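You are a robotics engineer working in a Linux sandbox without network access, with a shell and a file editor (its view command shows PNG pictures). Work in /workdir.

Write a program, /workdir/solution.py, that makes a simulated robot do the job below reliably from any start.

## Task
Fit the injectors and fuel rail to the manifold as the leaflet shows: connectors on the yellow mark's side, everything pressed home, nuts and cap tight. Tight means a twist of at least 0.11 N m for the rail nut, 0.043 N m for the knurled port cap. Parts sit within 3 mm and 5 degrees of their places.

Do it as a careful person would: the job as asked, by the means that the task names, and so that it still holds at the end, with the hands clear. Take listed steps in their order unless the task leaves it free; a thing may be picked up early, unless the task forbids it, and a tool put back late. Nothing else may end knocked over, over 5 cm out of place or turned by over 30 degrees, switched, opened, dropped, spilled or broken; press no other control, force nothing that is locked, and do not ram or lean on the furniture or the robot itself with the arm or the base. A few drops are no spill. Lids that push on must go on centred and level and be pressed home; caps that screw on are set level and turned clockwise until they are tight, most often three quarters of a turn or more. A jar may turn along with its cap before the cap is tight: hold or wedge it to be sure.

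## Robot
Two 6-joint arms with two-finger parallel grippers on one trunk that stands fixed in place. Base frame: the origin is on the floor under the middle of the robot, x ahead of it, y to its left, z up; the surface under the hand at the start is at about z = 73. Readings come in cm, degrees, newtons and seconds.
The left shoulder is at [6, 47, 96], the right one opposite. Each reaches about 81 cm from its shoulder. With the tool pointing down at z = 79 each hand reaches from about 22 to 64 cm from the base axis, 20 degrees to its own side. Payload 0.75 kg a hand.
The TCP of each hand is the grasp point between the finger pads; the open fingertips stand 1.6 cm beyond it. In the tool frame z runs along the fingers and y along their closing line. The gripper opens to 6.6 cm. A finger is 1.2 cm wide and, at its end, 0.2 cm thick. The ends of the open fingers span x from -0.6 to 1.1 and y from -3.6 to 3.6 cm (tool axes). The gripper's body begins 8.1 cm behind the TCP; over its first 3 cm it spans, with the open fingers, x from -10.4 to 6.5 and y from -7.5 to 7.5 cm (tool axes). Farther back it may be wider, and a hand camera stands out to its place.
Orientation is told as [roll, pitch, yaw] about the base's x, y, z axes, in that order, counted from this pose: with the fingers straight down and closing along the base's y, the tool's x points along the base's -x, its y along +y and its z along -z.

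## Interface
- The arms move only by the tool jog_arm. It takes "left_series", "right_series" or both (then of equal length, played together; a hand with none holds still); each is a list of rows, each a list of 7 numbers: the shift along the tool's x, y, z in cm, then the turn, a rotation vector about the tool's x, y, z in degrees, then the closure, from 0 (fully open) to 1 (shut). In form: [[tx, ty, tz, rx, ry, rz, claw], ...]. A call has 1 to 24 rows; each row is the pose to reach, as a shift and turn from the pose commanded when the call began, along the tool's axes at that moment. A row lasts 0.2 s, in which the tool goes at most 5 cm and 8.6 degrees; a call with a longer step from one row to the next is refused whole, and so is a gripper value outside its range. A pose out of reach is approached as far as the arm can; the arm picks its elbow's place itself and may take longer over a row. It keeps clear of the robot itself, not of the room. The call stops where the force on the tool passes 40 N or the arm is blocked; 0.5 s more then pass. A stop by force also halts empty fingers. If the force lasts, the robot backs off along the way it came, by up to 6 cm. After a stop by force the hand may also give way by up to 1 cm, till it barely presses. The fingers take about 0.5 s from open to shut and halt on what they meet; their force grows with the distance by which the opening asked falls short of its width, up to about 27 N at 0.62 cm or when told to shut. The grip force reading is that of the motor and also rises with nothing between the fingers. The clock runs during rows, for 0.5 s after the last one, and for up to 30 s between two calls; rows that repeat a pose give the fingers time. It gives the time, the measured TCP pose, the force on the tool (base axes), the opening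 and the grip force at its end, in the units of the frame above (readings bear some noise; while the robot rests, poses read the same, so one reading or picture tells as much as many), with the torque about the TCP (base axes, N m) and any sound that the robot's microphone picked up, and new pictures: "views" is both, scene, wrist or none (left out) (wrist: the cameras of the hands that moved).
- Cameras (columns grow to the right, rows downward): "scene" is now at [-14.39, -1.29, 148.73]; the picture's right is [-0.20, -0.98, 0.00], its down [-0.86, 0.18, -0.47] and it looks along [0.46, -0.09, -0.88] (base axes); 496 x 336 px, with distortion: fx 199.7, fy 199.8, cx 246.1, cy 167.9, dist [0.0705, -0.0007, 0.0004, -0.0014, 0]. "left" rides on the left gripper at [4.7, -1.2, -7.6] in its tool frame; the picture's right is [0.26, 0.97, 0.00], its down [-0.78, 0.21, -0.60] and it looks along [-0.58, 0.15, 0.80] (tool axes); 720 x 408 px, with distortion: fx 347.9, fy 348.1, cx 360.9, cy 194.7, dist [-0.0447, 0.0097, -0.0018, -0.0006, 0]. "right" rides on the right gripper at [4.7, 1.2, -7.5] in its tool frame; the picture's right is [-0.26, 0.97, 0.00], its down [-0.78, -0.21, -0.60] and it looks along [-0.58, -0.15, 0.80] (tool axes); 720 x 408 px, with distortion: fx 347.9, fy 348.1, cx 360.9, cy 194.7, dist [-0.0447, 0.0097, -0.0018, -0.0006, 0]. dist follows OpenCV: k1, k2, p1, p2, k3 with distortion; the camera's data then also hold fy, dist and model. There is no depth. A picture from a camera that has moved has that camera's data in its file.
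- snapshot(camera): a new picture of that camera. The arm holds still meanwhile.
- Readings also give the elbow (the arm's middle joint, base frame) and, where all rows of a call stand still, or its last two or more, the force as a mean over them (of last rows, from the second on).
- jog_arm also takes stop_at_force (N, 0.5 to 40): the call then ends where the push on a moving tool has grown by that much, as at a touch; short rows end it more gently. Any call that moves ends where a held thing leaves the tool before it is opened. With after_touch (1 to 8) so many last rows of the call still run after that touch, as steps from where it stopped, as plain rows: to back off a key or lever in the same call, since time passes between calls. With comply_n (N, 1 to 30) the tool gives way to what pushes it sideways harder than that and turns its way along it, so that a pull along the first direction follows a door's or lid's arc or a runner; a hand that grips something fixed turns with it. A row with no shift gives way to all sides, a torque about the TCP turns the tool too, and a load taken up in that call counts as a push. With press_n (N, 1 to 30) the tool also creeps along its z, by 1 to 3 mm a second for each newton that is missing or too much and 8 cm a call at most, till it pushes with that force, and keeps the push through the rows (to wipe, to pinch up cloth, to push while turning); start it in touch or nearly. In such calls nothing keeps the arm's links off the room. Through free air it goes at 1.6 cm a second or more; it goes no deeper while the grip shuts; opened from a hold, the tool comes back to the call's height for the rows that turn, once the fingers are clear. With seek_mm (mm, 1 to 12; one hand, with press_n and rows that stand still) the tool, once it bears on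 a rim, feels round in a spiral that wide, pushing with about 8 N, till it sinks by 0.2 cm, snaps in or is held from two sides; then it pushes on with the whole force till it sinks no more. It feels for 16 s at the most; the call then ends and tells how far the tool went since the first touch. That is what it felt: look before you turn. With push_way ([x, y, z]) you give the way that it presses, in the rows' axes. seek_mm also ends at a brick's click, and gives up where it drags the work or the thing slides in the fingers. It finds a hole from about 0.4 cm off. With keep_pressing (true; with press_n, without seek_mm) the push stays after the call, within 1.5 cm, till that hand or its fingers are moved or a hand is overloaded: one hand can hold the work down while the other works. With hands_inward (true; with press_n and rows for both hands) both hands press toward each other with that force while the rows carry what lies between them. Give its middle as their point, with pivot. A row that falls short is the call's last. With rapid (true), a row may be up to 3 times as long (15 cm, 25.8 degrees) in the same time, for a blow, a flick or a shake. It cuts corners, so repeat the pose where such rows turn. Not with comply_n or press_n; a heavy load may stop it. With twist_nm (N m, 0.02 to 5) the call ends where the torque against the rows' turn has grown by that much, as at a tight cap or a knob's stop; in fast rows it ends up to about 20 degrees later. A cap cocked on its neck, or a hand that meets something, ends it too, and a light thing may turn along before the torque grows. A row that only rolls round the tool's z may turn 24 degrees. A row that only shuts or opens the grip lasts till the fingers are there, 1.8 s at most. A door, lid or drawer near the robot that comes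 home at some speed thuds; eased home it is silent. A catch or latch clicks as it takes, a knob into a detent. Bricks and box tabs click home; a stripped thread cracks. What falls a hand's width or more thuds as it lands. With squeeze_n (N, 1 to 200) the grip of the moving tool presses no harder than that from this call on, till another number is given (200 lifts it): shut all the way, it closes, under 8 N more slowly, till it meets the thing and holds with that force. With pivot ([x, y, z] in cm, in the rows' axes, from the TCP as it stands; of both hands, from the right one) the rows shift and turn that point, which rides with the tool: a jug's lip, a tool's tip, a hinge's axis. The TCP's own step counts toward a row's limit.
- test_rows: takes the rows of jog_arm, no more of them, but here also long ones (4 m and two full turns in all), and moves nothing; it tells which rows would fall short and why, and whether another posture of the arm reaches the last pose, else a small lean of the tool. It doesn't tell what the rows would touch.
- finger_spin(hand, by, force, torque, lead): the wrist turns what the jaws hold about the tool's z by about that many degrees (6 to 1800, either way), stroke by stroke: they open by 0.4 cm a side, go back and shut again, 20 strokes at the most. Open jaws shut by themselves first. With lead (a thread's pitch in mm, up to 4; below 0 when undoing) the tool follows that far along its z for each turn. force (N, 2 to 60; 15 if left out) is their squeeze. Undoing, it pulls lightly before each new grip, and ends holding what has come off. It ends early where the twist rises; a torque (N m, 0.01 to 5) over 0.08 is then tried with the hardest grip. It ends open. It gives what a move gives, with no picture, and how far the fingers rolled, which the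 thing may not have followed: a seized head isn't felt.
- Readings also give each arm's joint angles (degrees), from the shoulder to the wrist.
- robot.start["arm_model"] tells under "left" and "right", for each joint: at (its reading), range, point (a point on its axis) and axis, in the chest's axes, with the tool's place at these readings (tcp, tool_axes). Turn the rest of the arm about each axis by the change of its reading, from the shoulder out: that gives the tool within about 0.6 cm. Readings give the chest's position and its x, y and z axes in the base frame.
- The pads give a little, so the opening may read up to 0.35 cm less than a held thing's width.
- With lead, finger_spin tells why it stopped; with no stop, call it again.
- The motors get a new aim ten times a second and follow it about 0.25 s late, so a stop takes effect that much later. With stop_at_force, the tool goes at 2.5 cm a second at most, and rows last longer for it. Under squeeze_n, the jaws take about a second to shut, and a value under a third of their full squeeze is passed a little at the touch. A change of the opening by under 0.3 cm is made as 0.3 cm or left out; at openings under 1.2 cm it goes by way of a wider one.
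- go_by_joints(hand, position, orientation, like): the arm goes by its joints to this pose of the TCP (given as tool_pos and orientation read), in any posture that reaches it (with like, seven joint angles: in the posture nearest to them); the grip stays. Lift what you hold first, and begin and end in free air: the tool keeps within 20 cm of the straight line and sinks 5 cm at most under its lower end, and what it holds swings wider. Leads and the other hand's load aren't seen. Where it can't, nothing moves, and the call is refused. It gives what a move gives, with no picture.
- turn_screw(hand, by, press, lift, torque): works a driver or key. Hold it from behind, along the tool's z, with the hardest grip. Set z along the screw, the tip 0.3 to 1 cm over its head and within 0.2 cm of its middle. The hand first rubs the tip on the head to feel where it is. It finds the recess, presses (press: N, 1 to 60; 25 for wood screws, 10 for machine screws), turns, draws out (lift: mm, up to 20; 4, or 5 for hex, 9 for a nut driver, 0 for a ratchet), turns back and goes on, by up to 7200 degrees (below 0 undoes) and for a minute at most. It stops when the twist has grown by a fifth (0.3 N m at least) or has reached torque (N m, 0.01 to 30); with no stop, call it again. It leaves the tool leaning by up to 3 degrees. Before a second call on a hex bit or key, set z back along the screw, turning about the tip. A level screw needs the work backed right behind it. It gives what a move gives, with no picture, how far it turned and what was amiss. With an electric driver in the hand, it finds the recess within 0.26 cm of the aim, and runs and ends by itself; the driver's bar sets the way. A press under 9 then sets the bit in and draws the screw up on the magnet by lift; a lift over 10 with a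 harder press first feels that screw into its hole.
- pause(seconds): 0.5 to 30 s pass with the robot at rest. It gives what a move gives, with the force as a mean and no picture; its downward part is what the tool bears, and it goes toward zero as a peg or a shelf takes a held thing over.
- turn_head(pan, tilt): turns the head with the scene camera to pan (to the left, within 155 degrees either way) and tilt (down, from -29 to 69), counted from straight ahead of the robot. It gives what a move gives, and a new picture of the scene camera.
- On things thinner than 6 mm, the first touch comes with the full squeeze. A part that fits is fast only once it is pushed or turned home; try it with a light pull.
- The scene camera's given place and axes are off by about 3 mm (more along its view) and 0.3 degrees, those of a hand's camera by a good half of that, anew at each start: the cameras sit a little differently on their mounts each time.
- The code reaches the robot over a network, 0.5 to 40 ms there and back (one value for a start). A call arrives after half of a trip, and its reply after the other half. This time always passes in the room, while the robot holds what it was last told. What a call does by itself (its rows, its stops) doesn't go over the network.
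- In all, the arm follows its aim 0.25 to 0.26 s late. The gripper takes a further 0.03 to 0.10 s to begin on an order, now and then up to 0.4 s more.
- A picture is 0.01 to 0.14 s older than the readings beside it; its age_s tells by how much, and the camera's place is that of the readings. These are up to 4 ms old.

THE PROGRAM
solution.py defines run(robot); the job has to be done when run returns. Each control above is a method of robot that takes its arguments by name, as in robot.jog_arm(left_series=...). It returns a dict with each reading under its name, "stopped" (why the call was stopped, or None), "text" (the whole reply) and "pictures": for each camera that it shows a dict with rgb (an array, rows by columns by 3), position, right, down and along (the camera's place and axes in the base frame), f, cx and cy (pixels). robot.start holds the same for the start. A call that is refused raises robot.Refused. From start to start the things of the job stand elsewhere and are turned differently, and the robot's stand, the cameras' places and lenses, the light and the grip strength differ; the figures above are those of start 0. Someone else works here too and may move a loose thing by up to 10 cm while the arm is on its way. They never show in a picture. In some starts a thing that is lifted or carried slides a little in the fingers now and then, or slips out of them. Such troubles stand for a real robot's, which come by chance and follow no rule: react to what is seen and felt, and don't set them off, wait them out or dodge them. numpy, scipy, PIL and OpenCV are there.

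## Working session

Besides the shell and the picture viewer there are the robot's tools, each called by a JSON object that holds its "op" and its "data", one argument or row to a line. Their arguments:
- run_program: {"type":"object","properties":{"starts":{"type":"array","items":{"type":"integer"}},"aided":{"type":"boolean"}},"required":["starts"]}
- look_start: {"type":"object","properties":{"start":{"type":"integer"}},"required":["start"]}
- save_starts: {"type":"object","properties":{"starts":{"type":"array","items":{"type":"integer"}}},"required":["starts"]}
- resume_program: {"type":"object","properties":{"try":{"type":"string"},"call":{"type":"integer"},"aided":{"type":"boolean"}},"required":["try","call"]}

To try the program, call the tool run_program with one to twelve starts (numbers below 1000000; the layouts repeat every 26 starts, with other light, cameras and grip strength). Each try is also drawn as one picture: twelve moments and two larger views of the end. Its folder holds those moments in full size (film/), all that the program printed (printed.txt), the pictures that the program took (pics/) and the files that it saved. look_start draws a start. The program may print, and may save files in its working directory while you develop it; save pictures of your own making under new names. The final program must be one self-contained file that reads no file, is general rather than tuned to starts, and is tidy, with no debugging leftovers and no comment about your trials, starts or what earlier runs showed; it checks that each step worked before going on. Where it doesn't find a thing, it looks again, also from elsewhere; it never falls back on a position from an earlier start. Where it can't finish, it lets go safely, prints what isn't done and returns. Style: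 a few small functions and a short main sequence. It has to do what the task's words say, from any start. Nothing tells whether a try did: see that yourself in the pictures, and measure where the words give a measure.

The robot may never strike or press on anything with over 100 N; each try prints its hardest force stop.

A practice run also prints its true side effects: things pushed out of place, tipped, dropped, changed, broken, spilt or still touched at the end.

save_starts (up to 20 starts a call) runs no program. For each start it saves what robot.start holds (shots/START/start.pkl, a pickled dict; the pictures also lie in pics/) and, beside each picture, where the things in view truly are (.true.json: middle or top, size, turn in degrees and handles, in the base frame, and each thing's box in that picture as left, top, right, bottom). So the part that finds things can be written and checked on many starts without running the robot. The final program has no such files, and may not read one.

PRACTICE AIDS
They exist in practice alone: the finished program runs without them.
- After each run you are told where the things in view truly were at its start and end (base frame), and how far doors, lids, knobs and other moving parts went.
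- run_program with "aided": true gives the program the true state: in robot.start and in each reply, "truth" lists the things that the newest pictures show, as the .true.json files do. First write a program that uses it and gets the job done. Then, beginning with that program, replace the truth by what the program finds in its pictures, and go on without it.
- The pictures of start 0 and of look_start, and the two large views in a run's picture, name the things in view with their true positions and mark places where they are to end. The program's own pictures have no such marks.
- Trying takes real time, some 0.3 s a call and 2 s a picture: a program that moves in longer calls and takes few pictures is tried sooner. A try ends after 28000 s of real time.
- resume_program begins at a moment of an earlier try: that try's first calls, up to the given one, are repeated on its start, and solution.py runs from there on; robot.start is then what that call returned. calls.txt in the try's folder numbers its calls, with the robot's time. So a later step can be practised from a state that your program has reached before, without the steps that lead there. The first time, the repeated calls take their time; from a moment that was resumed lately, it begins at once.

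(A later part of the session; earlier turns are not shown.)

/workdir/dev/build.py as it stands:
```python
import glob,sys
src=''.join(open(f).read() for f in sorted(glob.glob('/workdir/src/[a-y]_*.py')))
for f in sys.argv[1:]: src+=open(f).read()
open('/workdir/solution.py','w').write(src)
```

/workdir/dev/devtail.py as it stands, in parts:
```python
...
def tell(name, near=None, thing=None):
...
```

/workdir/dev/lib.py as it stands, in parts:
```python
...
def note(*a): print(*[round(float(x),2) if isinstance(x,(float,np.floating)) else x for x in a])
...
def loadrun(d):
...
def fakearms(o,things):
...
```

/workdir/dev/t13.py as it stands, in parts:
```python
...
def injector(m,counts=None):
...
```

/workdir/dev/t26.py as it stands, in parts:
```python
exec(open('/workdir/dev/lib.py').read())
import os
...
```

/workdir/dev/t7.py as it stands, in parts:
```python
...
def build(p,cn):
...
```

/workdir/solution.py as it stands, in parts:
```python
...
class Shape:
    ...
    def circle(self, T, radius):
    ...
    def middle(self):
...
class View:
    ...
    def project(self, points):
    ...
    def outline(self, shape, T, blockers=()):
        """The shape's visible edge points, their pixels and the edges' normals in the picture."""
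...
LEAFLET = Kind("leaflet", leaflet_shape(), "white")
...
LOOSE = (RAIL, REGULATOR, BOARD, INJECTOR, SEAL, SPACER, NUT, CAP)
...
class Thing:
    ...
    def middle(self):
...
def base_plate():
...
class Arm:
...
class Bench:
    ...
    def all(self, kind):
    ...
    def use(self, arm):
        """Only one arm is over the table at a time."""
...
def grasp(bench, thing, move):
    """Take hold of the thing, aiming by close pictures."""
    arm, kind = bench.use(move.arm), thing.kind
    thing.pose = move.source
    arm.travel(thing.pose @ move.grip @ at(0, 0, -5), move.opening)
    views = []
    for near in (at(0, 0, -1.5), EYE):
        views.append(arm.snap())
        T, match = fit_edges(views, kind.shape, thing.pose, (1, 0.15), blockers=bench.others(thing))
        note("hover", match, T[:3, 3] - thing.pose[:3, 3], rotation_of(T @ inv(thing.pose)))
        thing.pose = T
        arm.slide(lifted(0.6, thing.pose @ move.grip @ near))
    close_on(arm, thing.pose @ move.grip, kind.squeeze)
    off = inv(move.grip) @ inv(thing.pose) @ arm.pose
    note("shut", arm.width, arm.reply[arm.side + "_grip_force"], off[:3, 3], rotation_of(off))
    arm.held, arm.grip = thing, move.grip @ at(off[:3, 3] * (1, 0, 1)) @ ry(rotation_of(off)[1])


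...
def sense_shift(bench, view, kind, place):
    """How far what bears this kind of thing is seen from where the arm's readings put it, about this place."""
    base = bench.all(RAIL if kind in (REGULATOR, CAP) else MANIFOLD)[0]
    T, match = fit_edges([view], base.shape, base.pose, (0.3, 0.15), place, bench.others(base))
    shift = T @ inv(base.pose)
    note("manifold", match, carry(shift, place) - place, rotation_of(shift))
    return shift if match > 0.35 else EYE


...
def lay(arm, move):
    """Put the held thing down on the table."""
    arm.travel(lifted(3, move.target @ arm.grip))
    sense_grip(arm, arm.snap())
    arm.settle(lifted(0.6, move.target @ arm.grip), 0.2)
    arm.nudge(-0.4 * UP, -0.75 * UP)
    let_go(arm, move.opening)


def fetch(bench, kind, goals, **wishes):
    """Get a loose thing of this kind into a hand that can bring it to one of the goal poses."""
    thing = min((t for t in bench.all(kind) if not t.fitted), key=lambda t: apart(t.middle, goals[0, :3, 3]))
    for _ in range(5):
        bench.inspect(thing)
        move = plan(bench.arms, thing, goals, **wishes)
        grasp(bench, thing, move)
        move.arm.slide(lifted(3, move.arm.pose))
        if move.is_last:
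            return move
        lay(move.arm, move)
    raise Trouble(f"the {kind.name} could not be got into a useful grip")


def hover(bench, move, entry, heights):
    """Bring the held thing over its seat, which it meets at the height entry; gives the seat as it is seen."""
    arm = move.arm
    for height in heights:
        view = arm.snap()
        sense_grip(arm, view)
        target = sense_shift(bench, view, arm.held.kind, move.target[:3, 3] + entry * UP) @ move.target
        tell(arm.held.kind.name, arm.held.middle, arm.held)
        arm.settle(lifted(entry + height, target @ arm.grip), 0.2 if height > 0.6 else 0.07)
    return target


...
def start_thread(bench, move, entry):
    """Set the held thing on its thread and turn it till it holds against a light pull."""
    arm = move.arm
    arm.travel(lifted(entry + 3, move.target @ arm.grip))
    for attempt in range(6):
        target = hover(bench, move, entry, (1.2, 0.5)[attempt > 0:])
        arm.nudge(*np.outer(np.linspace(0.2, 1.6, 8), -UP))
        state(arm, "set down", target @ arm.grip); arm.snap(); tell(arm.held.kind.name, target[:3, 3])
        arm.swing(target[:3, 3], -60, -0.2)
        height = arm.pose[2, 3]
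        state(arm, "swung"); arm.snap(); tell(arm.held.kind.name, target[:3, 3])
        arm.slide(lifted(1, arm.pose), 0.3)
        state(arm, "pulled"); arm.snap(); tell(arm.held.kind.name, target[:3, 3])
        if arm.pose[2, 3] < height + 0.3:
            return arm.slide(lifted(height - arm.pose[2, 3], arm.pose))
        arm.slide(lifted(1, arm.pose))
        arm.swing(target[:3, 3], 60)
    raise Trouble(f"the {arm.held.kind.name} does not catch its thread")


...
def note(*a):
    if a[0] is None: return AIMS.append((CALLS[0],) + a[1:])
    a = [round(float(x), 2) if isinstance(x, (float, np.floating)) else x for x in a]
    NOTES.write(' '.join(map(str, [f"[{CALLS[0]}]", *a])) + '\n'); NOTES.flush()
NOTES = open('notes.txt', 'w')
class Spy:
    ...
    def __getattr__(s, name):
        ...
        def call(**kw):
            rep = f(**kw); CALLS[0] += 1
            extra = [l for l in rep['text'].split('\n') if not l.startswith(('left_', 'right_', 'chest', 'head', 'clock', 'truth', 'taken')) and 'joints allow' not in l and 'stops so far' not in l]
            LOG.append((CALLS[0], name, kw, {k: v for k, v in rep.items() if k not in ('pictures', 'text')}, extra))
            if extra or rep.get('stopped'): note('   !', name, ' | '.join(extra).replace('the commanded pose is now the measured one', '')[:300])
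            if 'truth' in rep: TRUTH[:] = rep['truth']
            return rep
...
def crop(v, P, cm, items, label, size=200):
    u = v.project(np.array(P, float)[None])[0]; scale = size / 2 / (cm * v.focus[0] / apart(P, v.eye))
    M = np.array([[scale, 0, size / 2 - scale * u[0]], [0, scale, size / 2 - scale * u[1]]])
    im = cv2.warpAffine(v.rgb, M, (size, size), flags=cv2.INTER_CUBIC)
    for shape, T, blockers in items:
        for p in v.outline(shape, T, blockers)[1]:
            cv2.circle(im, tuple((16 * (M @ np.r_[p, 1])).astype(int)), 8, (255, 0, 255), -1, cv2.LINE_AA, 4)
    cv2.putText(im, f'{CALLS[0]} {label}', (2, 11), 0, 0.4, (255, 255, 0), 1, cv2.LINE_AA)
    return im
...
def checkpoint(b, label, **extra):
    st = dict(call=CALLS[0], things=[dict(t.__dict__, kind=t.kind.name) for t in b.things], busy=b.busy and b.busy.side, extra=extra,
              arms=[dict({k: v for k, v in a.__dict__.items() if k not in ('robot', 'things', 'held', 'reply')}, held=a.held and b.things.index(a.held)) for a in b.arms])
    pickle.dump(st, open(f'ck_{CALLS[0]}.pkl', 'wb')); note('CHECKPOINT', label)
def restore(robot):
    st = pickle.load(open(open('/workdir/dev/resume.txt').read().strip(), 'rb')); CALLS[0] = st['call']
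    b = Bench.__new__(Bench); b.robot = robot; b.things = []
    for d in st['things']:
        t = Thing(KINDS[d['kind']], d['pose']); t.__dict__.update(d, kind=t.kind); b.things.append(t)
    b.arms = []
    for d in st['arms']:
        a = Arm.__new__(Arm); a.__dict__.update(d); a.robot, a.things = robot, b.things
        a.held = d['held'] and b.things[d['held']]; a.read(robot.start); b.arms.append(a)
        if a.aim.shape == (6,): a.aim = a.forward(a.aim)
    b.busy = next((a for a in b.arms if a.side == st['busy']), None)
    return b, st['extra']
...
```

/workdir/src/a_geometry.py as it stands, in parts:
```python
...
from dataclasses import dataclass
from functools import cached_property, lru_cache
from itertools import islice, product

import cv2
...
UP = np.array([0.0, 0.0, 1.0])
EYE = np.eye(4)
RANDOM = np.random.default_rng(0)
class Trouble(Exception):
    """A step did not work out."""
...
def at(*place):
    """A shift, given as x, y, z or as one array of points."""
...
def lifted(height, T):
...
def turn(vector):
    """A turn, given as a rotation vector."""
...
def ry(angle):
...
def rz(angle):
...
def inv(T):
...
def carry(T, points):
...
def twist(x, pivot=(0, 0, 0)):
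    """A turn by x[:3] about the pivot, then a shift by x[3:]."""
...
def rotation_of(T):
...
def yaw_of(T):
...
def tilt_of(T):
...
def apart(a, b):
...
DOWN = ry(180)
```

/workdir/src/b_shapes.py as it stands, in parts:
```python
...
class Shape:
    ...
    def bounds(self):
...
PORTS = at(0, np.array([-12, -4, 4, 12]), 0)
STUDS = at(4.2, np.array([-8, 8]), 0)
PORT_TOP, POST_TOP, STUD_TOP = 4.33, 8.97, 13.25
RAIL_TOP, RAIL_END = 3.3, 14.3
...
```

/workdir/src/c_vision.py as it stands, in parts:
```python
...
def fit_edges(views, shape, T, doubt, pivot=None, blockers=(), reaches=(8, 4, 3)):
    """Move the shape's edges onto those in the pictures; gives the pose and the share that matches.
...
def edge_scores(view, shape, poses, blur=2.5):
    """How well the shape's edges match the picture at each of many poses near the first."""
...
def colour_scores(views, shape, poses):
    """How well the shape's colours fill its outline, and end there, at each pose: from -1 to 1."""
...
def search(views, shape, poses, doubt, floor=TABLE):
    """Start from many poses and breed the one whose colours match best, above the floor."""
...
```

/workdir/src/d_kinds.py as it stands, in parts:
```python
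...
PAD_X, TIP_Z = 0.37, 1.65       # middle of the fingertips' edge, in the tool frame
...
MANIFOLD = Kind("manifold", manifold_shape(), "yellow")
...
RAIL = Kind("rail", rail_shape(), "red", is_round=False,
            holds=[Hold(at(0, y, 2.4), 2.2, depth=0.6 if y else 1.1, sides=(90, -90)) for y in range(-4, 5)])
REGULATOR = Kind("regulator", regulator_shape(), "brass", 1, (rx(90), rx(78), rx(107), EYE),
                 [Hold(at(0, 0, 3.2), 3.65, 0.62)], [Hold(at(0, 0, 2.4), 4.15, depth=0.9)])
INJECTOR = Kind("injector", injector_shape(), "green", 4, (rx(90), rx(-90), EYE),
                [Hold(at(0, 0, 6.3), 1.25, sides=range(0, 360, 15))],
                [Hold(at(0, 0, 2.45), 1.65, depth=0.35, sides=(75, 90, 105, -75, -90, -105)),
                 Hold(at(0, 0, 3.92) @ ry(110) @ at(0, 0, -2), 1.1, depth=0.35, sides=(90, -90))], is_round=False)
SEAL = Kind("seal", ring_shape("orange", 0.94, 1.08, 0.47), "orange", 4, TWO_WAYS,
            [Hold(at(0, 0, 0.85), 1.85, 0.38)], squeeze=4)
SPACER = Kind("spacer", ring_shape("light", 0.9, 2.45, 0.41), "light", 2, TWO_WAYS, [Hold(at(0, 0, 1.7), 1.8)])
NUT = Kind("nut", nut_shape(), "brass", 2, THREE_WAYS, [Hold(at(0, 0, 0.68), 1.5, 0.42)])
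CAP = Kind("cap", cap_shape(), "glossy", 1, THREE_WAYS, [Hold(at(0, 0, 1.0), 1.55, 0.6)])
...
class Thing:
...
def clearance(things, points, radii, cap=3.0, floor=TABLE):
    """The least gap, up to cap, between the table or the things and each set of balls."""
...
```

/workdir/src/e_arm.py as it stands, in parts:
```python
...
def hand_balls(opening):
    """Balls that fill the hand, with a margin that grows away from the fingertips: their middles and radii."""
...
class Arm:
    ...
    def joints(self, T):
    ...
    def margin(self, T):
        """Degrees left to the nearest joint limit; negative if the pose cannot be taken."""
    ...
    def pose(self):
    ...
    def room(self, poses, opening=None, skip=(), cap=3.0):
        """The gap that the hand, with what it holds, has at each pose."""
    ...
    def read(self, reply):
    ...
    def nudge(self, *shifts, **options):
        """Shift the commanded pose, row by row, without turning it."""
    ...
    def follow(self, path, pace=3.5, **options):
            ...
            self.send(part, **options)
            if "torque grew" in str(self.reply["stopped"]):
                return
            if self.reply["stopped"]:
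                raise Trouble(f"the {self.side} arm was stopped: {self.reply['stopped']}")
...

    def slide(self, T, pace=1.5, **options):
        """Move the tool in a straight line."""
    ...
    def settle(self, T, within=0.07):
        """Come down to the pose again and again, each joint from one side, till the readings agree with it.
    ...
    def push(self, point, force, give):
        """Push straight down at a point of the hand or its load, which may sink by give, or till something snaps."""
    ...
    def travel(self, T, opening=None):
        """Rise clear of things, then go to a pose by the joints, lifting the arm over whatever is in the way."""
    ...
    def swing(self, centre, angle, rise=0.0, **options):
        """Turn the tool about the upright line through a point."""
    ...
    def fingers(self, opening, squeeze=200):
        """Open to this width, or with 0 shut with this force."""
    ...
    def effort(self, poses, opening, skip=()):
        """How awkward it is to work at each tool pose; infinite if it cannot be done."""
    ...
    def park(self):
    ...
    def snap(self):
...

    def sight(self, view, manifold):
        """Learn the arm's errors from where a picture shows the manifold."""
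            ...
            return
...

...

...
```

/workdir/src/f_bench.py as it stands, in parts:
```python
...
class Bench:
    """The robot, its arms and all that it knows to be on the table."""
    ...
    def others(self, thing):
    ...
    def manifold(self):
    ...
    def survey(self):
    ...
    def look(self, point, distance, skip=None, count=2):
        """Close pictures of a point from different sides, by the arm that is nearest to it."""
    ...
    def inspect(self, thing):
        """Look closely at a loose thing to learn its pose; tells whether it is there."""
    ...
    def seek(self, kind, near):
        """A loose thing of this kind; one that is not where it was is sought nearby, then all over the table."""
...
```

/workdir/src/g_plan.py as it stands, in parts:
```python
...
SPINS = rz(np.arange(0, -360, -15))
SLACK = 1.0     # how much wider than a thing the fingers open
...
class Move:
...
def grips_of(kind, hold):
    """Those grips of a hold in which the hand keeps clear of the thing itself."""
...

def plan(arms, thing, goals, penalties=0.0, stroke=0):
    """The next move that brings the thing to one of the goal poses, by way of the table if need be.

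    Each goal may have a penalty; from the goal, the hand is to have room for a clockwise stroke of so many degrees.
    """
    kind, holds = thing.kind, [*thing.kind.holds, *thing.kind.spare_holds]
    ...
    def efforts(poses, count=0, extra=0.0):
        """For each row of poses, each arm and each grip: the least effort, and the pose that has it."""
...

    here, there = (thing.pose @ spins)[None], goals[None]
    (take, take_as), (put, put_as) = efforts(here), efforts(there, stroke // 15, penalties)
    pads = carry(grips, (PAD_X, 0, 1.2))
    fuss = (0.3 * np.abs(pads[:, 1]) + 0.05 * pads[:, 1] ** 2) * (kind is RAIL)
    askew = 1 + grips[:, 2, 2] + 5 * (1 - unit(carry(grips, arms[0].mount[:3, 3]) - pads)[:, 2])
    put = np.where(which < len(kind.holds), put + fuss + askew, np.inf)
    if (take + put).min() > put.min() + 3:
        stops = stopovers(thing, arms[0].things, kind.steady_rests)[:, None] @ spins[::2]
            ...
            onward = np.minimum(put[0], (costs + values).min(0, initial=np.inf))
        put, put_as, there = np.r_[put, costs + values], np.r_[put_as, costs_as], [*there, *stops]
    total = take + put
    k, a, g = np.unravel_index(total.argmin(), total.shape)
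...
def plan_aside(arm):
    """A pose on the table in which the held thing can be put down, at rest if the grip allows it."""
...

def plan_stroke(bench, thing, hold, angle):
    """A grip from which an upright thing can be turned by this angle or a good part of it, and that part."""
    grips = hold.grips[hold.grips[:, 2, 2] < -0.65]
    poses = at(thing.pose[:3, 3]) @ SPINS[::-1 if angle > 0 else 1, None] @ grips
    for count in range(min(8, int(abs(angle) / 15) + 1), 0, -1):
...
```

```bash
cd /workdir && cat > src/h_handle.py <<'E'


# ---------------------------------------------------------------- taking, carrying and setting down

def close_on(arm, thing, T, width):
    """Come down to a tool pose and shut the fingers on a thing that is about this wide."""
    arm.settle(lifted(0.6, T), 0.3)
    arm.settle(T, 0.1)
    arm.fingers(0, thing.kind.squeeze)
    if not -0.5 < arm.width - width < 0.65:
        note("width", arm.width, width)
        raise Trouble(f"the fingers missed the {thing.kind.name}")


def pick_up(bench, thing, move):
    """Take a loose thing, aiming by close pictures, and lift it."""
    arm = bench.use(move.arm)
    thing.pose, views = move.source, []
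    arm.travel(thing.pose @ move.grip @ at(0, 0, -5), move.width + SLACK)
    for near in (at(0, 0, -1.5), EYE):
        views.append(arm.snap())
        T, match = fit_edges(views, thing.shape, thing.pose, (1, 0.15), blockers=bench.others(thing))
        score = colour_scores(views[-1:], thing.shape, T[None])[0]
        note("hover", match, score, T[:3, 3] - thing.pose[:3, 3], rotation_of(T @ inv(thing.pose)))
        if match * score < 0.1:
            raise Trouble(f"the {thing.kind.name} is no longer where it was")
        thing.pose = T
        arm.slide(lifted(0.6, thing.pose @ move.grip @ near))
    close_on(arm, thing, thing.pose @ move.grip, move.width)
    off = inv(move.grip) @ inv(thing.pose) @ arm.pose
    note("shut", arm.width, arm.reply[arm.side + "_grip_force"], off[:3, 3], rotation_of(off))
    arm.held, arm.grip = thing, move.grip @ at(off[:3, 3] * (1, 0, 1)) @ ry(rotation_of(off)[1])
    arm.slide(lifted(3, arm.pose))


def sense_grip(arm, view):
    """Correct how the thing sits in the fingers, where it may have slid."""
    thing, shape = arm.held, arm.held.shape
    frame = at(carry(arm.grip, (PAD_X, 0, 1.3))) @ rz(yaw_of(arm.grip @ rz(90)) - 90)
    view.pose = inv(frame) @ arm.grip @ arm.mount
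    slip = np.array((0.5, 10, 0.1 if thing.kind.is_round else 6, 0.35, 0.02, 0.35))
    slid = twist(np.r_[np.zeros((1, 6)), RANDOM.normal(size=(1500, 6))] * slip) @ inv(frame)
    starts = slid[0], slid[edge_scores(view, shape, slid).argmax()], search([view], shape, slid[:400], slip / 2, -99)[0]
    poses, matches = map(np.array, zip(*[fit_edges([view], shape, T, (1, 3, 2, 0.12, 0.05, 0.12), np.zeros(3))
                                         for T in starts]))
    scores = matches * (1 + colour_scores([view], shape, poses))
    k = np.argmax(scores * (1.08, 1, 1))
    note("in hand" if k == 0 else "SLID", k, matches, scores, (poses[k] @ frame)[:3, 3], rotation_of(poses[k] @ frame))
    arm.grip = inv(frame @ poses[k]) @ arm.grip
    thing.pose, view.pose = arm.pose @ inv(arm.grip), arm.pose @ arm.mount
    note("   in hand", tell(thing))


def sense_shift(bench, view, kind, place):
    """How far what bears this kind of thing is seen from where the arm's readings put it, about this place."""
    base = bench.all(RAIL if kind in (REGULATOR, CAP) else MANIFOLD)[0]
    T, match = fit_edges([view], base.shape, base.pose, (0.3, 0.15), place, bench.others(base))
    shift = T @ inv(base.pose)
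    note("manifold", match, carry(shift, place) - place, rotation_of(shift))
    return shift if match > 0.35 else EYE


def let_go(arm):
    if arm.is_shut:
        arm.held = None
        arm.fingers(arm.opening + SLACK + 0.1)
        arm.slide(lifted(3, arm.pose))


def lay(arm, target):
    """Put the held thing down on the table."""
    arm.travel(lifted(3, target @ arm.grip))
    sense_grip(arm, arm.snap())
    arm.settle(lifted(0.6, target @ arm.grip), 0.2)
    arm.nudge(-0.4 * UP, -0.75 * UP)
    let_go(arm)


def free_hand(arm):
    if arm.held and not arm.held.fitted:
        lay(arm, plan_aside(arm))
    let_go(arm)


def fetch(bench, kind, seat, **wishes):
    """Get a loose thing of this kind into a hand that can bring it to the seat."""
    for _ in range(5):
        bench.work = bench.seek(kind, seat[:3, 3])
        move = plan(bench.arms, bench.work, seat, **wishes)
        pick_up(bench, bench.work, move)
        if move.is_last:
            return move
        lay(move.arm, move.target)
    raise Trouble(f"the {kind.name} could not be got into a useful grip")


def hover(bench, move, entry, heights):
    """Bring the held thing over its seat, which it meets at the height entry; gives the seat as it is seen."""
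    arm, thing = move.arm, move.arm.held
    for height in heights:
        view = arm.snap()
        sense_grip(arm, view)
        T = (move.target @ arm.grip)[None]
        if arm.margin(T) < -3 or arm.room(T, skip=[thing]) < -0.55:
            raise Trouble(f"the {thing.kind.name} has slid too far in the fingers")
        target = sense_shift(bench, view, thing.kind, move.target[:3, 3] + entry * UP) @ move.target
        arm.settle(lifted(entry + height, target @ arm.grip), 0.2 if height > 0.6 else 0.07)
    return target


def insert(bench, step, seat):
    """Fetch a part and lower it into its seat."""
    move = fetch(bench, step.kind, seat)
    arm, peck = move.arm, min(step.entry - step.depth, 0.75)
    arm.travel(lifted(step.entry + 3, move.target @ arm.grip))
    for attempt in range(5):
        target = hover(bench, move, step.entry, (1.0, 0.3)[attempt > 0:])
        arm.nudge(*np.outer(np.linspace(0, peck + 0.45, 7)[1:], -UP))
        sense_grip(arm, arm.snap())
        left = (arm.held.pose - target)[:3, 3]
        note("lowered", left, arm.force)
        if left[2] < step.entry - peck / 2 and np.hypot(*left[:2]) < 0.6:
            arm.held.fitted = True
            if left[2] > step.depth + 0.2:
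                arm.slide(lifted(step.depth - left[2], arm.pose), 0.5)
            return
        arm.slide(lifted(step.entry + 0.5 - left[2], arm.pose))
    raise Trouble(f"the {step.kind.name} does not go into its seat")


def start_thread(bench, step, seat):
    """Fetch a part, set it on its thread and turn it till it holds against a light pull."""
    move = fetch(bench, step.kind, seat, stroke=60)
    arm, thing = move.arm, move.arm.held
    arm.travel(lifted(step.entry + 3, move.target @ arm.grip))
    for attempt in range(5):
        target = hover(bench, move, step.entry, (1.2, 0.5)[attempt > 0:])
        arm.nudge(*np.outer(np.linspace(0.2, 1.6, 8), -UP))
        arm.swing(target[:3, 3], -60, -0.2)
        height = arm.pose[2, 3]
        note("set down", (thing.pose - target)[:3, 3], arm.force)
        arm.slide(lifted(1, arm.pose), 0.3)
        note("pulled", arm.pose[2, 3] - height, arm.force, peek(arm, thing))
        if arm.pose[2, 3] < height + 0.35:
            thing.fitted = True
            arm.slide(lifted(height - arm.pose[2, 3], arm.pose))
            let_go(arm)
            thing.pose = lifted(step.depth, seat)
            return
        arm.slide(lifted(1, arm.pose))
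        arm.swing(target[:3, 3], 60)
    raise Trouble(f"the {step.kind.name} does not catch its thread")


# ---------------------------------------------------------------- pressing and turning what is on its seat

PRESSING = np.array([ry(-lean) @ DOWN @ rz(roll) @ at(-PAD_X - 0.45 * np.cos(np.radians(roll)), 0, -TIP_Z)
                     for lean in (8, 16, 24, 32, 40) for roll in (0, 180)])
FIRM = 27       # newtons, for a push fit


def reach_over(bench, thing, move):
    """Bring the open hand over a thing on its seat; gives the thing's pose as it is seen."""
    arm = bench.use(move.arm)
    arm.travel(lifted(3, thing.pose @ move.grip), move.width + SLACK)
    return sense_shift(bench, arm.snap(), thing.kind, thing.middle) @ thing.pose


def press_top(bench, thing, point, opening):
    """Press on a point on top of a thing with the corners of the fingertips, and feel that it is down."""
    poses = at(point) @ SPINS[:, None] @ PRESSING
    costs = np.array([arm.effort(poses, opening, [thing]) + 0.3 * (arm is not bench.busy)
                      + 0.003 * np.abs(arm.joints(poses) - arm.q).max(-1) for arm in bench.arms])
    if np.isinf(costs.min()):
        raise Trouble(f"no hand has room to press on the {thing.kind.name}")
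    a, k, g = np.unravel_index(costs.argmin(), costs.shape)
    arm, T = bench.use(bench.arms[a]), poses[k, g]
    arm.travel(lifted(2.5, T), opening + 2)
    T = sense_shift(bench, arm.snap(), thing.kind, point) @ T
    arm.fingers(opening)
    arm.settle(lifted(0.8, T))
    arm.nudge(-0.2 * UP, -0.4 * UP)
    arm.push(carry(arm.pose @ inv(T), point), FIRM, 0.6)
    height = (arm.pose - T)[2, 3]
    note("pressed", height, "tilt", 180 - tilt_of(T))
    arm.slide(lifted(2.5, T))
    if not -0.45 < height < 0.3:
        raise Trouble(f"the {thing.kind.name} is not down on its seat")


def press_seal(bench, seal, seat):
    let_go(bench.busy)
    seal.pose = seat
    press_top(bench, seal, carry(seat, (0, 0, 1.08)), 1.1)


def press_rail(bench, rail, seat):
    if bench.busy.held:
        bench.busy.push(carry(bench.busy.pose, (PAD_X, 0, 1)), FIRM - 4, 0.6)
    let_go(bench.busy)
    rail.pose = seat
    for y in sorted((-11, 11), key=lambda y: -y * bench.busy.sign):
        press_top(bench, rail, carry(seat, (0, y, RAIL_TOP)), 0.6)


def regrip(bench, thing, pose, angle=0):
    """Take a new hold of a thing that stands loose on its seat; tells how much of the angle that hold can turn."""
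    let_go(bench.busy)
    thing.pose = lifted(0.1, pose)
    move, part = plan_stroke(bench, thing, angle)
    seen = reach_over(bench, thing, move)
    close_on(move.arm, thing, seen @ move.grip, move.width)
    move.arm.held, move.arm.grip, thing.pose = thing, inv(seen) @ move.arm.pose, seen
    return part


def snap_in(bench, thing, seat):
    """Push a part down till it is heard to snap home."""
    if not bench.busy.held:
        regrip(bench, thing, seat)
    for extra in (0, 2, 4):
        bench.busy.push(thing.pose[:3, 3], FIRM + extra, 0.7)
        if any("snap" in sound for sound in bench.sounds):
            return
    raise Trouble(f"the {thing.kind.name} does not snap home")


def press_injector(bench, injector, seat):
    """Turn the injector till its connector faces the yellow mark's side, then push it home."""
    angle, agreed = yaw_of(inv(injector.pose) @ seat), 0
    for _ in range(14):
        part = regrip(bench, injector, seat @ rz(-angle), angle) if abs(angle) > 10 or not bench.busy.held else angle
        arm, start = bench.busy, bench.busy.pose
        if abs(part) > 1:
            arm.swing(injector.pose[:3, 3], part)
            angle -= yaw_of(arm.pose @ inv(start))
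        view = arm.snap()
        home = sense_shift(bench, view, INJECTOR, seat[:3, 3]) @ seat
        home = lifted(np.clip((injector.pose - home)[2, 3], 0.1, 0.6), home)
        T, match = max((fit_edges([view], injector.shape, home @ rz(aside - angle), (0.5, 0.5, 4, 0.06, 0.06, 0.1),
                                  carry(home, 4 * UP)) for aside in (-7, 0, 7)), key=lambda fit: fit[1])
        error = yaw_of(inv(T) @ home @ rz(-angle))
        angle += 0.6 * error
        note("to turn", angle, "error", error, match, tell(injector))
        agreed = agreed + 1 if abs(error) < 3 else 0
        if abs(angle) < 1.2 and agreed > 1:
            return snap_in(bench, injector, seat)
    raise Trouble("the injector does not turn to the yellow mark's side")


def screw_down(bench, thing, seat, pitch, torque):
    """Turn a part clockwise, stroke by stroke, till it has withstood this torque three times running."""
    move, angle = plan_stroke(bench, thing, -120)
    arm, way, resisted = move.arm, (thing.pose - seat)[2, 3], 0
    home = lifted(-way, reach_over(bench, thing, move))
    while resisted < (3 if way < 0.1 else 8):
        if way < -5 * pitch:
            raise Trouble(f"the {thing.kind.name} does not get tight")
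        T = lifted(max(way, 0), home @ move.grip)
        close_on(arm, thing, T, move.width)
        start = arm.pose
        log = [feel(arm, start, home)]  # dbg
        arm.swing(home[:3, 3], angle, twist_nm=0.03 + torque / 3)
        log += [feel(arm, start, home)]  # dbg
        resisted = resisted + 1 if arm.reply["stopped"] else 0
        if resisted and yaw_of(arm.pose @ inv(start)) > angle + 15:
            arm.swing(home[:3, 3], -20, twist_nm=torque)
            log += [feel(arm, start, home)]  # dbg
        way += pitch * yaw_of(arm.pose @ inv(start)) / 360
        arm.fingers(move.width + SLACK)
        note("stroke", way, *log, peek(arm, thing) if resisted or way < 0.1 else "")
        arm.swing(home[:3, 3], -yaw_of(arm.pose @ inv(T)), 0.6)
    if way > 0.2:
        raise Trouble(f"the {thing.kind.name} binds before it is down")
E
cat > src/i_steps.py <<'E'


# ---------------------------------------------------------------- the steps of the leaflet

@dataclass
class Step:
    kind: Kind
    seats: np.ndarray       # in the manifold's frame
    entry: float            # the height over the seat at which the part meets it
    depth: float            # the height to which it goes without force
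    place: Callable
    fasten: Callable = None


RAIL_SEAT = at(0, 0, [8.8])
STEPS = (
    Step(SEAL, lifted(3.77, PORTS), 0.56, 0.2, insert, press_seal),
    Step(INJECTOR, lifted(3.1, PORTS), 1.75, 0.45, insert, press_injector),
    Step(SPACER, lifted(POST_TOP, STUDS), STUD_TOP - POST_TOP, 0.3, insert),
    Step(RAIL, RAIL_SEAT, 1.65, 0.4, insert, press_rail),
    Step(NUT, RAIL_SEAT @ lifted(RAIL_TOP, STUDS), 1.15, 0.66, start_thread,
         partial(screw_down, pitch=0.125, torque=0.13)),
    Step(REGULATOR, RAIL_SEAT @ at(0, -RAIL_END, RAIL_TOP), 1.3, 0.5, insert, snap_in),
    Step(CAP, RAIL_SEAT @ at(0, RAIL_END, 3.7), 1.0, 0.3, start_thread, partial(screw_down, pitch=0.1, torque=0.05)),
)


def check_seat(bench, step, thing, seat):
    """Look whether a part that was last near its seat is on it."""
    kind, doubt = step.kind, np.array((1, 1, 4, 0.04, 0.04, 0.1))
    views = bench.look(carry(seat, kind.shape.bounds[1] * UP), 15 + 0.5 * kind.size, thing)
    for view in views:
        view.pose = inv(sense_shift(bench, view, kind, seat[:3, 3])) @ view.pose
    poses = lifted(RANDOM.uniform(0, step.depth + 0.2, 400), seat) @ rz(RANDOM.uniform(0, 360, 400) * (kind is INJECTOR))
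    T, score = search(views, kind.shape, poses, doubt)
    T, match = fit_edges(views, kind.shape, T, doubt, blockers=bench.others(thing), reaches=(5, 3))
    thing.fitted = score * match > 0.15 and apart(T[:2, 3], seat[:2, 3]) < 0.3
    thing.pose = T if thing.fitted else thing.pose
    note("check seat", kind.name, thing.fitted, score, match, (T - seat)[:3, 3], rotation_of(inv(seat) @ T), tell(thing))


def recover(bench, step, seat):
    """After trouble: empty the hand, and find out what became of the part."""
    free_hand(bench.busy)
    if bench.work:
        bench.work.setbacks += 1
        if apart(bench.work.pose[:2, 3], seat[:2, 3]) < 2:
            check_seat(bench, step, bench.work, seat)


def fit(bench, step, seat):
    """Put a part on its seat, unless it is there already, and fasten it."""
    if not (bench.work and bench.work.fitted):
        bench.sounds.clear()
        step.place(bench, step, seat)
    if step.fasten:
        step.fasten(bench, bench.work, seat)
    let_go(bench.busy)
    bench.work.pose = seat
    note("DONE", step.kind.name, peek(bench.busy, bench.work))


def clear_the_way(bench, step, seat):
    """Move those parts for a late step that the fitted rail would put out of reach."""
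    rail = Thing(RAIL, bench.manifold.pose @ RAIL_SEAT[0], True)
    for thing in bench.all(step.kind):
        if is_cramped(bench.arms, thing, rail) and bench.inspect(thing):
            bench.work, move = thing, plan(bench.arms, thing, seat, by_table=True)
            pick_up(bench, thing, move)
            lay(move.arm, move.target)


def persist(bench, action, step, seat):
    """Carry out an action, picking up again after trouble; tells whether it worked."""
    bench.work = None
    for attempt in range(7):
        try:
            if attempt:
                recover(bench, step, seat)
            action(bench, step, seat)
            return True
        except (Trouble, bench.robot.Refused) as trouble:
            print(f"Trouble: {trouble}")
            note("TROUBLE", trouble)
    return False


def assemble(bench):
    bench.survey()
    for step in STEPS[4:]:
        persist(bench, clear_the_way, step, bench.manifold.pose @ step.seats[0])
    for step in STEPS:
        for seat in sorted(bench.manifold.pose @ step.seats, key=lambda T: abs(T[1, 3])):
            if not persist(bench, fit, step, seat):
                return
            yield step.kind.name


def run(robot):
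    bench, undone = Bench(robot), [step.kind.name for step in STEPS for _ in step.seats]
    try:
        for name in assemble(bench):
            undone.remove(name)
        free_hand(bench.busy)
        bench.busy.park()
    except (Trouble, robot.Refused) as trouble:
        print(f"Trouble: {trouble}")
    print("Not fitted: " + ", ".join(undone) if undone else "All parts are fitted.")
E
python3 - <<'E'
def sub(fn, a, b):
    s=open(fn).read(); assert s.count(a)>=1, (fn,a); open(fn,'w').write(s.replace(a,b,1))
import os; os.chdir('/workdir')
sub('src/a_geometry.py','''from functools import cached_property, lru_cache
from itertools import islice, product
''','''from functools import cached_property, lru_cache, partial
from itertools import islice, product
from typing import Callable
''')
sub('src/e_arm.py','''            if "torque grew" in str(self.reply["stopped"]):
                return
''','''            if self.reply["stopped"] and "twist_nm" in options:
                return
''')
f='src/g_plan.py'
sub(f,'''def plan(arms, thing, goals, penalties=0.0, stroke=0):
    """The next move that brings the thing to one of the goal poses, by way of the table if need be.

    Each goal may have a penalty; from the goal, the hand is to have room for a clockwise stroke of so many degrees.
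    """''','''def is_cramped(arms, thing, obstacle):
    """Whether this further obstacle would leave no good way to take the thing."""
    for arm, hold in product(arms, [*thing.kind.holds, *thing.kind.spare_holds]):
        poses = thing.pose @ SPINS[:, None] @ grips_of(thing.kind, hold)
        poses = poses[arm.effort(poses, hold.width + SLACK, [thing]) < 4]
        points, radii = hand_balls(hold.width + SLACK)
        if len(poses) and clearance([obstacle], carry(poses, points), radii, floor=-99).max() > 1:
            return False
    return True


def plan(arms, thing, seat, stroke=0, by_table=False):
    """The next move that brings the thing to its seat, by way of the table if need be.

    From the seat, the hand is to have room for a clockwise stroke of so many degrees.
    """''')
sub(f,'''    here, there = (thing.pose @ spins)[None], goals[None]
    (take, take_as), (put, put_as) = efforts(here), efforts(there, stroke // 15, penalties)
''','''    ways = spins if kind is RAIL else SPINS
    to_turn = np.sqrt(np.abs(yaw_of(ways))) / 10 * (kind is INJECTOR)
    here, there = (thing.pose @ spins)[None], (seat @ ways)[None]
    (take, take_as), (put, put_as) = efforts(here), efforts(there, stroke // 15, to_turn)
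''')
sub(f,'    if (take + put).min() > put.min() + 3:','    if by_table or (take + put).min() > put.min() + 3:')
sub(f,'np.r_[put, costs + values], np.r_[put_as','np.r_[put + 999 * by_table, costs + values], np.r_[put_as')
sub(f,'''def plan_stroke(bench, thing, hold, angle):''','def plan_stroke(bench, thing, angle):')
sub(f,'''    grips = hold.grips[hold.grips[:, 2, 2] < -0.65]
''','''    hold = thing.kind.holds[0]
    grips = hold.grips[(hold.grips[:, 2, 2] < -0.65) & (np.abs(hold.grips[:, 1, 1]) > 0.99)]
''')
sub('src/i_steps.py','''            bench.work, move = thing, plan(bench.arms, thing, seat, by_table=True)
            pick_up(bench, thing, move)
            lay(move.arm, move.target)''','''            bench.work, move = thing, plan(bench.arms, thing, seat, by_table=True)
            pick_up(bench, thing, move)
            lay(move.arm, move.target)''')
sub(f,'np.r_[put + 999 * by_table, costs + values], np.r_[put_as, costs_as], [*there, *stops]','''np.r_[put, costs + values], np.r_[put_as, costs_as], [*there, *stops]
        put[0] = np.inf if by_table else put[0]''')
E
grep -n "hold.grips\[" src/g_plan.py; python3 - <<'E'
import pickle
o=pickle.load(open('/workdir/runs/028_start0/out.pkl','rb'))
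for c,name,kw,rep,ex in o['log'][:12]: print(c,name,'truth' in rep and len(rep['truth']))
print([ (t['name'],t.keys()) for t in [r for c,n,k,r,e in o['log'] if r.get('truth')][0]['truth']][:2])
E
```

```text
23:    return hold.grips[clearance([Thing(kind, EYE)], carry(hold.grips, points), radii, floor=-99) > -0.12]
107:    grips = hold.grips[(hold.grips[:, 2, 2] < -0.65) & (np.abs(hold.grips[:, 1, 1]) > 0.99)]
1440 jog_arm 14
1441 snapshot 14
1442 jog_arm 14
1443 jog_arm 14
1444 snapshot 14
1445 jog_arm 14
1446 jog_arm 14
1447 jog_arm 14
1448 snapshot 14
1449 jog_arm 14
1450 snapshot 14
1451 jog_arm 14
[('orange injector seal', dict_keys(['name', 'centre', 'size', 'yaw', 'tilt', 'foot_top_z'])), ('rail spacer', dict_keys(['name', 'centre', 'size', 'yaw', 'tilt', 'foot_top_z']))]
```

```bash
cd /workdir && cat > dev/devtail.py <<'E'


import pickle, time, traceback, os, json
np.set_printoptions(precision=2, suppress=True, linewidth=200)
cv2.setNumThreads(1)
CALLS, CROPS, TRUTH, STATE = [0], [], [], dict(pages=0)
NOTES, OUT = open('notes.txt', 'w'), open('out.pkl', 'wb')
def note(*a):
    a = [round(float(x), 2) if isinstance(x, (float, np.floating)) else x for x in a]
    NOTES.write(' '.join(map(str, [f"[{CALLS[0]}]", *a])) + '\n'); NOTES.flush()
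class Spy:
    def __init__(s, robot): s._r = robot; s.start = robot.start; s.Refused = robot.Refused
    def __getattr__(s, name):
        f = getattr(s._r, name)
        def call(**kw):
            try: rep = f(**kw)
            finally: CALLS[0] += 1
            extra = [l for l in rep['text'].split('\n') if not l.startswith(('left_', 'right_', 'chest', 'head', 'clock', 'truth', 'taken')) and 'joints allow' not in l and 'stops so far' not in l]
            pickle.dump(('log', (CALLS[0], name, kw, {k: v for k, v in rep.items() if k not in ('pictures', 'text') and (k != 'truth' or name == 'snapshot')}, extra)), OUT)
            if (extra or rep.get('stopped')) and 'torque grew' not in str(rep.get('stopped')): note('   !', name, ' | '.join(extra).replace('the commanded pose is now the measured one', '')[:300])
            if 'truth' in rep: TRUTH[:] = rep['truth']
            if CALLS[0] > STATE.get('limit', 3500): raise SystemError('call limit')
            return rep
        return call
def tell(thing):
    c = carry(thing.pose, thing.shape.corners); c = (c.min(0) + c.max(0)) / 2
    ts = [t for t in TRUTH if t['name'].endswith(thing.kind.name)]
    if not ts: return ''
    t = min(ts, key=lambda t: apart(t['centre'], c))
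    return f"| true {t['centre'][:2]} z {t['foot_top_z']} tilt {t['tilt']} yaw {t['yaw']:.0f} mine-true {(c - t['centre']).round(1)}"
def peek(arm, thing):
    if not TRUTH: return ''
    arm.snap(); return tell(thing)
def feel(arm, start, home):
    r = arm.reply; D = arm.pose @ inv(start)
    return f"({yaw_of(D):.0f} w{arm.width:.2f} M{np.array(r[arm.side + '_wrist_torque'])[2]:.2f} d{apart(carry(D, home[:3, 3])[:2], home[:2, 3]):.2f}{'*' if r['stopped'] else ''})"
def crop(v, P, cm, items, label, size=200):
    u = v.project(np.array(P, float)[None])[0]; scale = size / 2 / (cm * v.focus[0] / apart(P, v.eye))
    M = np.array([[scale, 0, size / 2 - scale * u[0]], [0, scale, size / 2 - scale * u[1]]])
    im = cv2.warpAffine(v.rgb, M, (size, size), flags=cv2.INTER_CUBIC)
    for shape, T, blockers in items:
        for p in v.outline(shape, T, blockers)[1]:
            cv2.circle(im, tuple((16 * (M @ np.r_[p, 1])).astype(int)), 8, (255, 0, 255), -1, cv2.LINE_AA, 4)
    cv2.putText(im, f'{CALLS[0]} {label}', (2, 11), 0, 0.4, (255, 255, 0), 1, cv2.LINE_AA)
    return im
def keep_crop(view, thing, label):
    CROPS.append(crop(view, thing.middle, min(0.6 * thing.kind.size + 0.8, 9), [(thing.shape, thing.pose, ())], label))
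    if len(CROPS) == 45: flush_crops()
def flush_crops():
    if CROPS:
        ims = CROPS + [0 * CROPS[0]] * (-len(CROPS) % 9)
        cv2.imwrite(f"fits{STATE['pages']}.jpg", np.vstack([np.hstack(ims[i:i + 9]) for i in range(0, len(ims), 9)])[..., ::-1], [1, 90])
        STATE['pages'] += 1; CROPS.clear()
_sense_grip = sense_grip
def sense_grip(arm, view):
    r = _sense_grip(arm, view); keep_crop(view, arm.held, 'hand'); return r
_snap = Arm.snap
def snap(self):
    v = _snap(self)
    d = {k: x for k, x in v.__dict__.items() if k not in ('smooth', 'colours')}
    d.update(call=CALLS[0], tool=self.pose, mount=self.mount, width=self.width, side=self.side, grip=self.grip, held=self.held and self.held.kind.name,
             things=[(t.kind.name, t.pose, t.fitted) for t in self.things], truth=list(TRUTH))
    d['rgb'] = cv2.imencode('.jpg', d['rgb'][..., ::-1], [cv2.IMWRITE_JPEG_QUALITY, 93, cv2.IMWRITE_JPEG_SAMPLING_FACTOR, cv2.IMWRITE_JPEG_SAMPLING_FACTOR_444])[1]; d['free'] = cv2.imencode('.png', d['free'])[1]
    pickle.dump(('view', d), OUT); OUT.flush()
    return v
Arm.snap = snap
KINDS = {k.name: k for k in LOOSE + (MANIFOLD, LEAFLET, base_plate().kind)}
def checkpoint(b, label, **extra):
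    things = b.things + [b.work] * (b.work is not None and b.work not in b.things)
    st = dict(call=CALLS[0], things=[dict(t.__dict__, kind=t.kind.name) for t in things], n=len(b.things), busy=b.busy and b.busy.side, extra=extra, sounds=b.sounds,
              work=b.work and things.index(b.work), random=RANDOM.bit_generator.state, count=STATE['count'],
              arms=[dict({k: v for k, v in a.__dict__.items() if k not in ('robot', 'things', 'held', 'reply', 'sounds')}, held=a.held and b.things.index(a.held)) for a in b.arms])
    pickle.dump(st, open(f'ck_{CALLS[0]}.pkl', 'wb')); note('CHECKPOINT', label, 'cpu', round(time.process_time()))
def restore(b, robot):
    st = pickle.load(open(open('/workdir/dev/resume.txt').read().strip(), 'rb')); CALLS[0] = st['call']
    b.robot = robot; things = []; b.sounds = st['sounds']; RANDOM.bit_generator.state = st['random']
    for d in st['things']:
        t = Thing(KINDS[d['kind']], d['pose']); t.__dict__.update(d, kind=t.kind); things.append(t)
    b.arms, b.things, b.work = [], things[:st['n']], st['work'] and things[st['work']]
    for d in st['arms']:
        a = Arm.__new__(Arm); a.__dict__.update(d); a.robot, a.things, a.sounds = robot, b.things, b.sounds
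        a.held = d['held'] and b.things[d['held']]; a.read(robot.start); b.arms.append(a)
    b.busy = next((a for a in b.arms if a.side == st['busy']), None)
    STATE.update(skip=st['count'], work=b.work, trouble=st['extra'].get('trouble'))
_persist, _recover, _run = persist, recover, run
def recover(b, step, seat):
    checkpoint(b, 'trouble', trouble=True); _recover(b, step, seat)
def persist(b, action, step, seat):
    STATE['count'] = STATE.get('count', 0) + 1
    if STATE['count'] < STATE.get('skip', 0): return True
    if STATE['count'] >= STATE.get('skip', 0) + STATE.get('steps', 99): raise SystemError('enough')
    def act(b, step, seat):
        if STATE.pop('trouble', None): b.work = STATE['work']; raise Trouble('resumed')
        action(b, step, seat)
    if not STATE.get('trouble') and (action is fit or STATE['count'] == 1): checkpoint(b, 'before ' + step.kind.name)
    return _persist(b, act, step, seat)
def run(robot):
    robot = Spy(robot)
    try:
        if robot.start['clock'] > 0:
            Bench.__init__, Bench.survey = restore, lambda b: None
        _run(robot)
    except Exception:
        note(traceback.format_exc()[-1500:]); print(traceback.format_exc()[-300:])
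    flush_crops(); OUT.flush()
    note('cpu', time.process_time())
E
cat > dev/go.sh <<'E'
#!/bin/bash
# go.sh [run call [steps]]
cd /workdir; python3 dev/build.py dev/devtail.py
if [ -n "$3" ]; then echo "STATE['steps']=$3" >> solution.py; fi
python3 -m py_compile solution.py; python3 -m pyflakes solution.py 2>/dev/null | grep -v "redefinition\|imported but"
if [ -n "$1" ]; then ls /workdir/runs/$1*/ck_$2.pkl | tee dev/resume.txt; fi
E
dev/go.sh; python3 - <<'E'
import cv2; print(cv2.__version__, cv2.IMWRITE_JPEG_SAMPLING_FACTOR_444)
E
cat > dev/t26.py <<'E'
exec(open('/workdir/dev/lib.py').read())
import os
def setup(d):
    o,views,things=loadrun(d);fn=f'runs/{d}/found.pkl';K={k.name:k for k in LOOSE}
    things+=[Thing(K[n],T) for n,T in pickle.load(open(fn,'rb'))]
    return things,fakearms(o,things)
def load_ck(path):
    st=pickle.load(open(path,'rb'))
    KINDS={k.name:k for k in LOOSE+(MANIFOLD,LEAFLET,base_plate().kind)}
    things=[]
    for d in st['things']:
        t=Thing(KINDS[d['kind']],d['pose']);t.__dict__.update(d,kind=t.kind);things.append(t)
    arms=[]
    for d in st['arms']:
        a=Arm.__new__(Arm);a.__dict__.update(d);a.things=things;a.held=d['held'] and things[d['held']];arms.append(a)
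    return things,arms
if __name__=='__main__':
  only=[a for a in sys.argv[1:] if a.isalpha()]
  for d in [a for a in sys.argv[1:] if not a.isalpha()]:
    things,arms=load_ck(d) if d.endswith('pkl') else setup(d);M=things[1].pose;print('==',d,M[:2,3])
    out=[];note=lambda *a:out.append(f'{a[2][0]}{a[3][0]} {a[5]:.1f}+{a[6]:.1f} p{a[8]:.0f}{"T" if a[10] else "u"}{a[12] or ""}' if a[0]=='plan' else '' if a[0]=='find' else f'S{a[1][0]}{a[2]:.1f} p{a[3]:.0f} n{a[4]}')
    for step in STEPS[4:]:
        for t in things:
            if t.kind is step.kind and is_cramped(arms,t,Thing(RAIL,M@RAIL_SEAT[0])):
                try: t.pose=plan(arms,t,M@step.seats[0],by_table=True).target
                except Trouble: out.append('FAIL')
                print('early',t.kind.name,out);out.clear()
    for step in STEPS:
        k=step.kind;t0=time.time()
        for g in sorted(M@step.seats,key=lambda T:abs(T[1,3])):
            mine=[t for t in things if t.kind is k and not t.fitted]
            if not mine: out.append('MISSING');continue
            t=min(mine,key=lambda t:apart(t.middle,g[:3,3]))
            if not only or k.name in only:
              for n in range(4):
                try: m=plan(arms,t,g,stroke=60*(k in(NUT,CAP)));Q,done=m.target,m.is_last
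                except Trouble as e: out.append(f'FAIL{t.middle.round()}{t.pose[:3,2].round(1)}');break
                t.pose=Q
                if done: break
              if k is INJECTOR: out.append(f'y{yaw_of(t.pose):.0f}')
            t.pose=g;t.fitted=True
            if k in (NUT,CAP,INJECTOR) and (not only or k.name in only):
                try: plan_stroke(type('B',(),dict(arms=arms,busy=None)),t,-120)
                except Trouble: out.append('NOSTROKE')
            out.append('|')
        if not only or k.name in only: print(f'{k.name:9}',' '.join(out),round(time.time()-t0,1))
        out.clear()
E
python3 dev/t26.py 009_start5 runs/010_start0/ck_104.pkl
```

```text
4.12.0 1118481
== 009_start5 [56.95  0.32]
early nut ['FAIL']
early regulator ['lr 1.1+3.5 p60T']
seal      ld 0.0+2.5 p38T | ld 0.0+1.6 p30T | lr 0.7+4.3 p38u rd 0.0+1.3 p22T | ld 0.0+1.3 p22T | 1.2
injector  lr 0.0+4.6 p98u1 rd 0.5+1.0 p45T y-15 Sr0.6 p38 n5 | lr 0.0+4.8 p90u1 ld 0.4+1.4 p38T y-105 Sl0.6 p38 n5 | lr 0.0+3.8 p93u2 rd 0.4+0.4 p38T y-0 Sr0.5 p30 n8 | ld 1.1+1.2 p38T y-75 Sl0.4 p30 n8 | 12.3
spacer    rd 1.1+0.6 p45T | rr 0.0+3.3 p22u ld 0.0+0.3 p30T | 1.0
rail      rd 0.0+6.6 p38u1 | 0.1
nut       rd 0.3+3.1 p30u Sr0.7 p38 n5 | FAIL[62. 23. 74.][ 0.2  0.8 -0.6] Sl0.7 p38 n5 | 0.7
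regulator rd 0.2+0.2 p30T | 0.1
cap       rr 0.3+3.4 p30u ld 0.0+0.4 p22T Sl0.2 p22 n8 | 0.6
== runs/010_start0/ck_104.pkl [46.86 -4.76]
seal      ld 0.0+1.3 p22T | ld 0.0+1.2 p22T | ld 0.0+1.9 p38T | lr 0.0+4.3 p8u rd 0.1+1.2 p22T | 1.4
injector  lr 0.2+5.9 p105T1 ld 0.4+1.3 p38T y-105 Sr0.7 p30 n8 | ld 2.2+2.3 p60T y-90 Sl0.1 p15 n8 | ld 1.9+2.2 p53T y-135 Sr0.1 p8 n8 | lr 0.1+6.0 p112T1 rd 0.7+2.3 p60T y-90 Sr0.1 p0 n8 | 23.8
spacer    ld 0.0+0.2 p22T | rd 0.0+0.1 p22T | 0.2
rail      rd 0.0+0.2 p15T4 | 0.1
nut       rd 0.0+3.3 p30u Sl0.7 p30 n8 | rd 0.4+0.3 p22T Sr0.3 p8 n8 | 0.3
regulator lr 0.0+3.1 p120T rd 0.0+0.1 p22T | 1.5
cap       rr 0.0+3.2 p15T ld 0.0+0.2 p22T Sl0.1 p0 n8 | 1.2
```

```bash
cd /workdir && sed -i 's/put + fuss + askew, np.inf)/put + fuss + askew * (2 if stroke else 1), np.inf)/' src/g_plan.py && dev/go.sh
```

```text
(no output)
```

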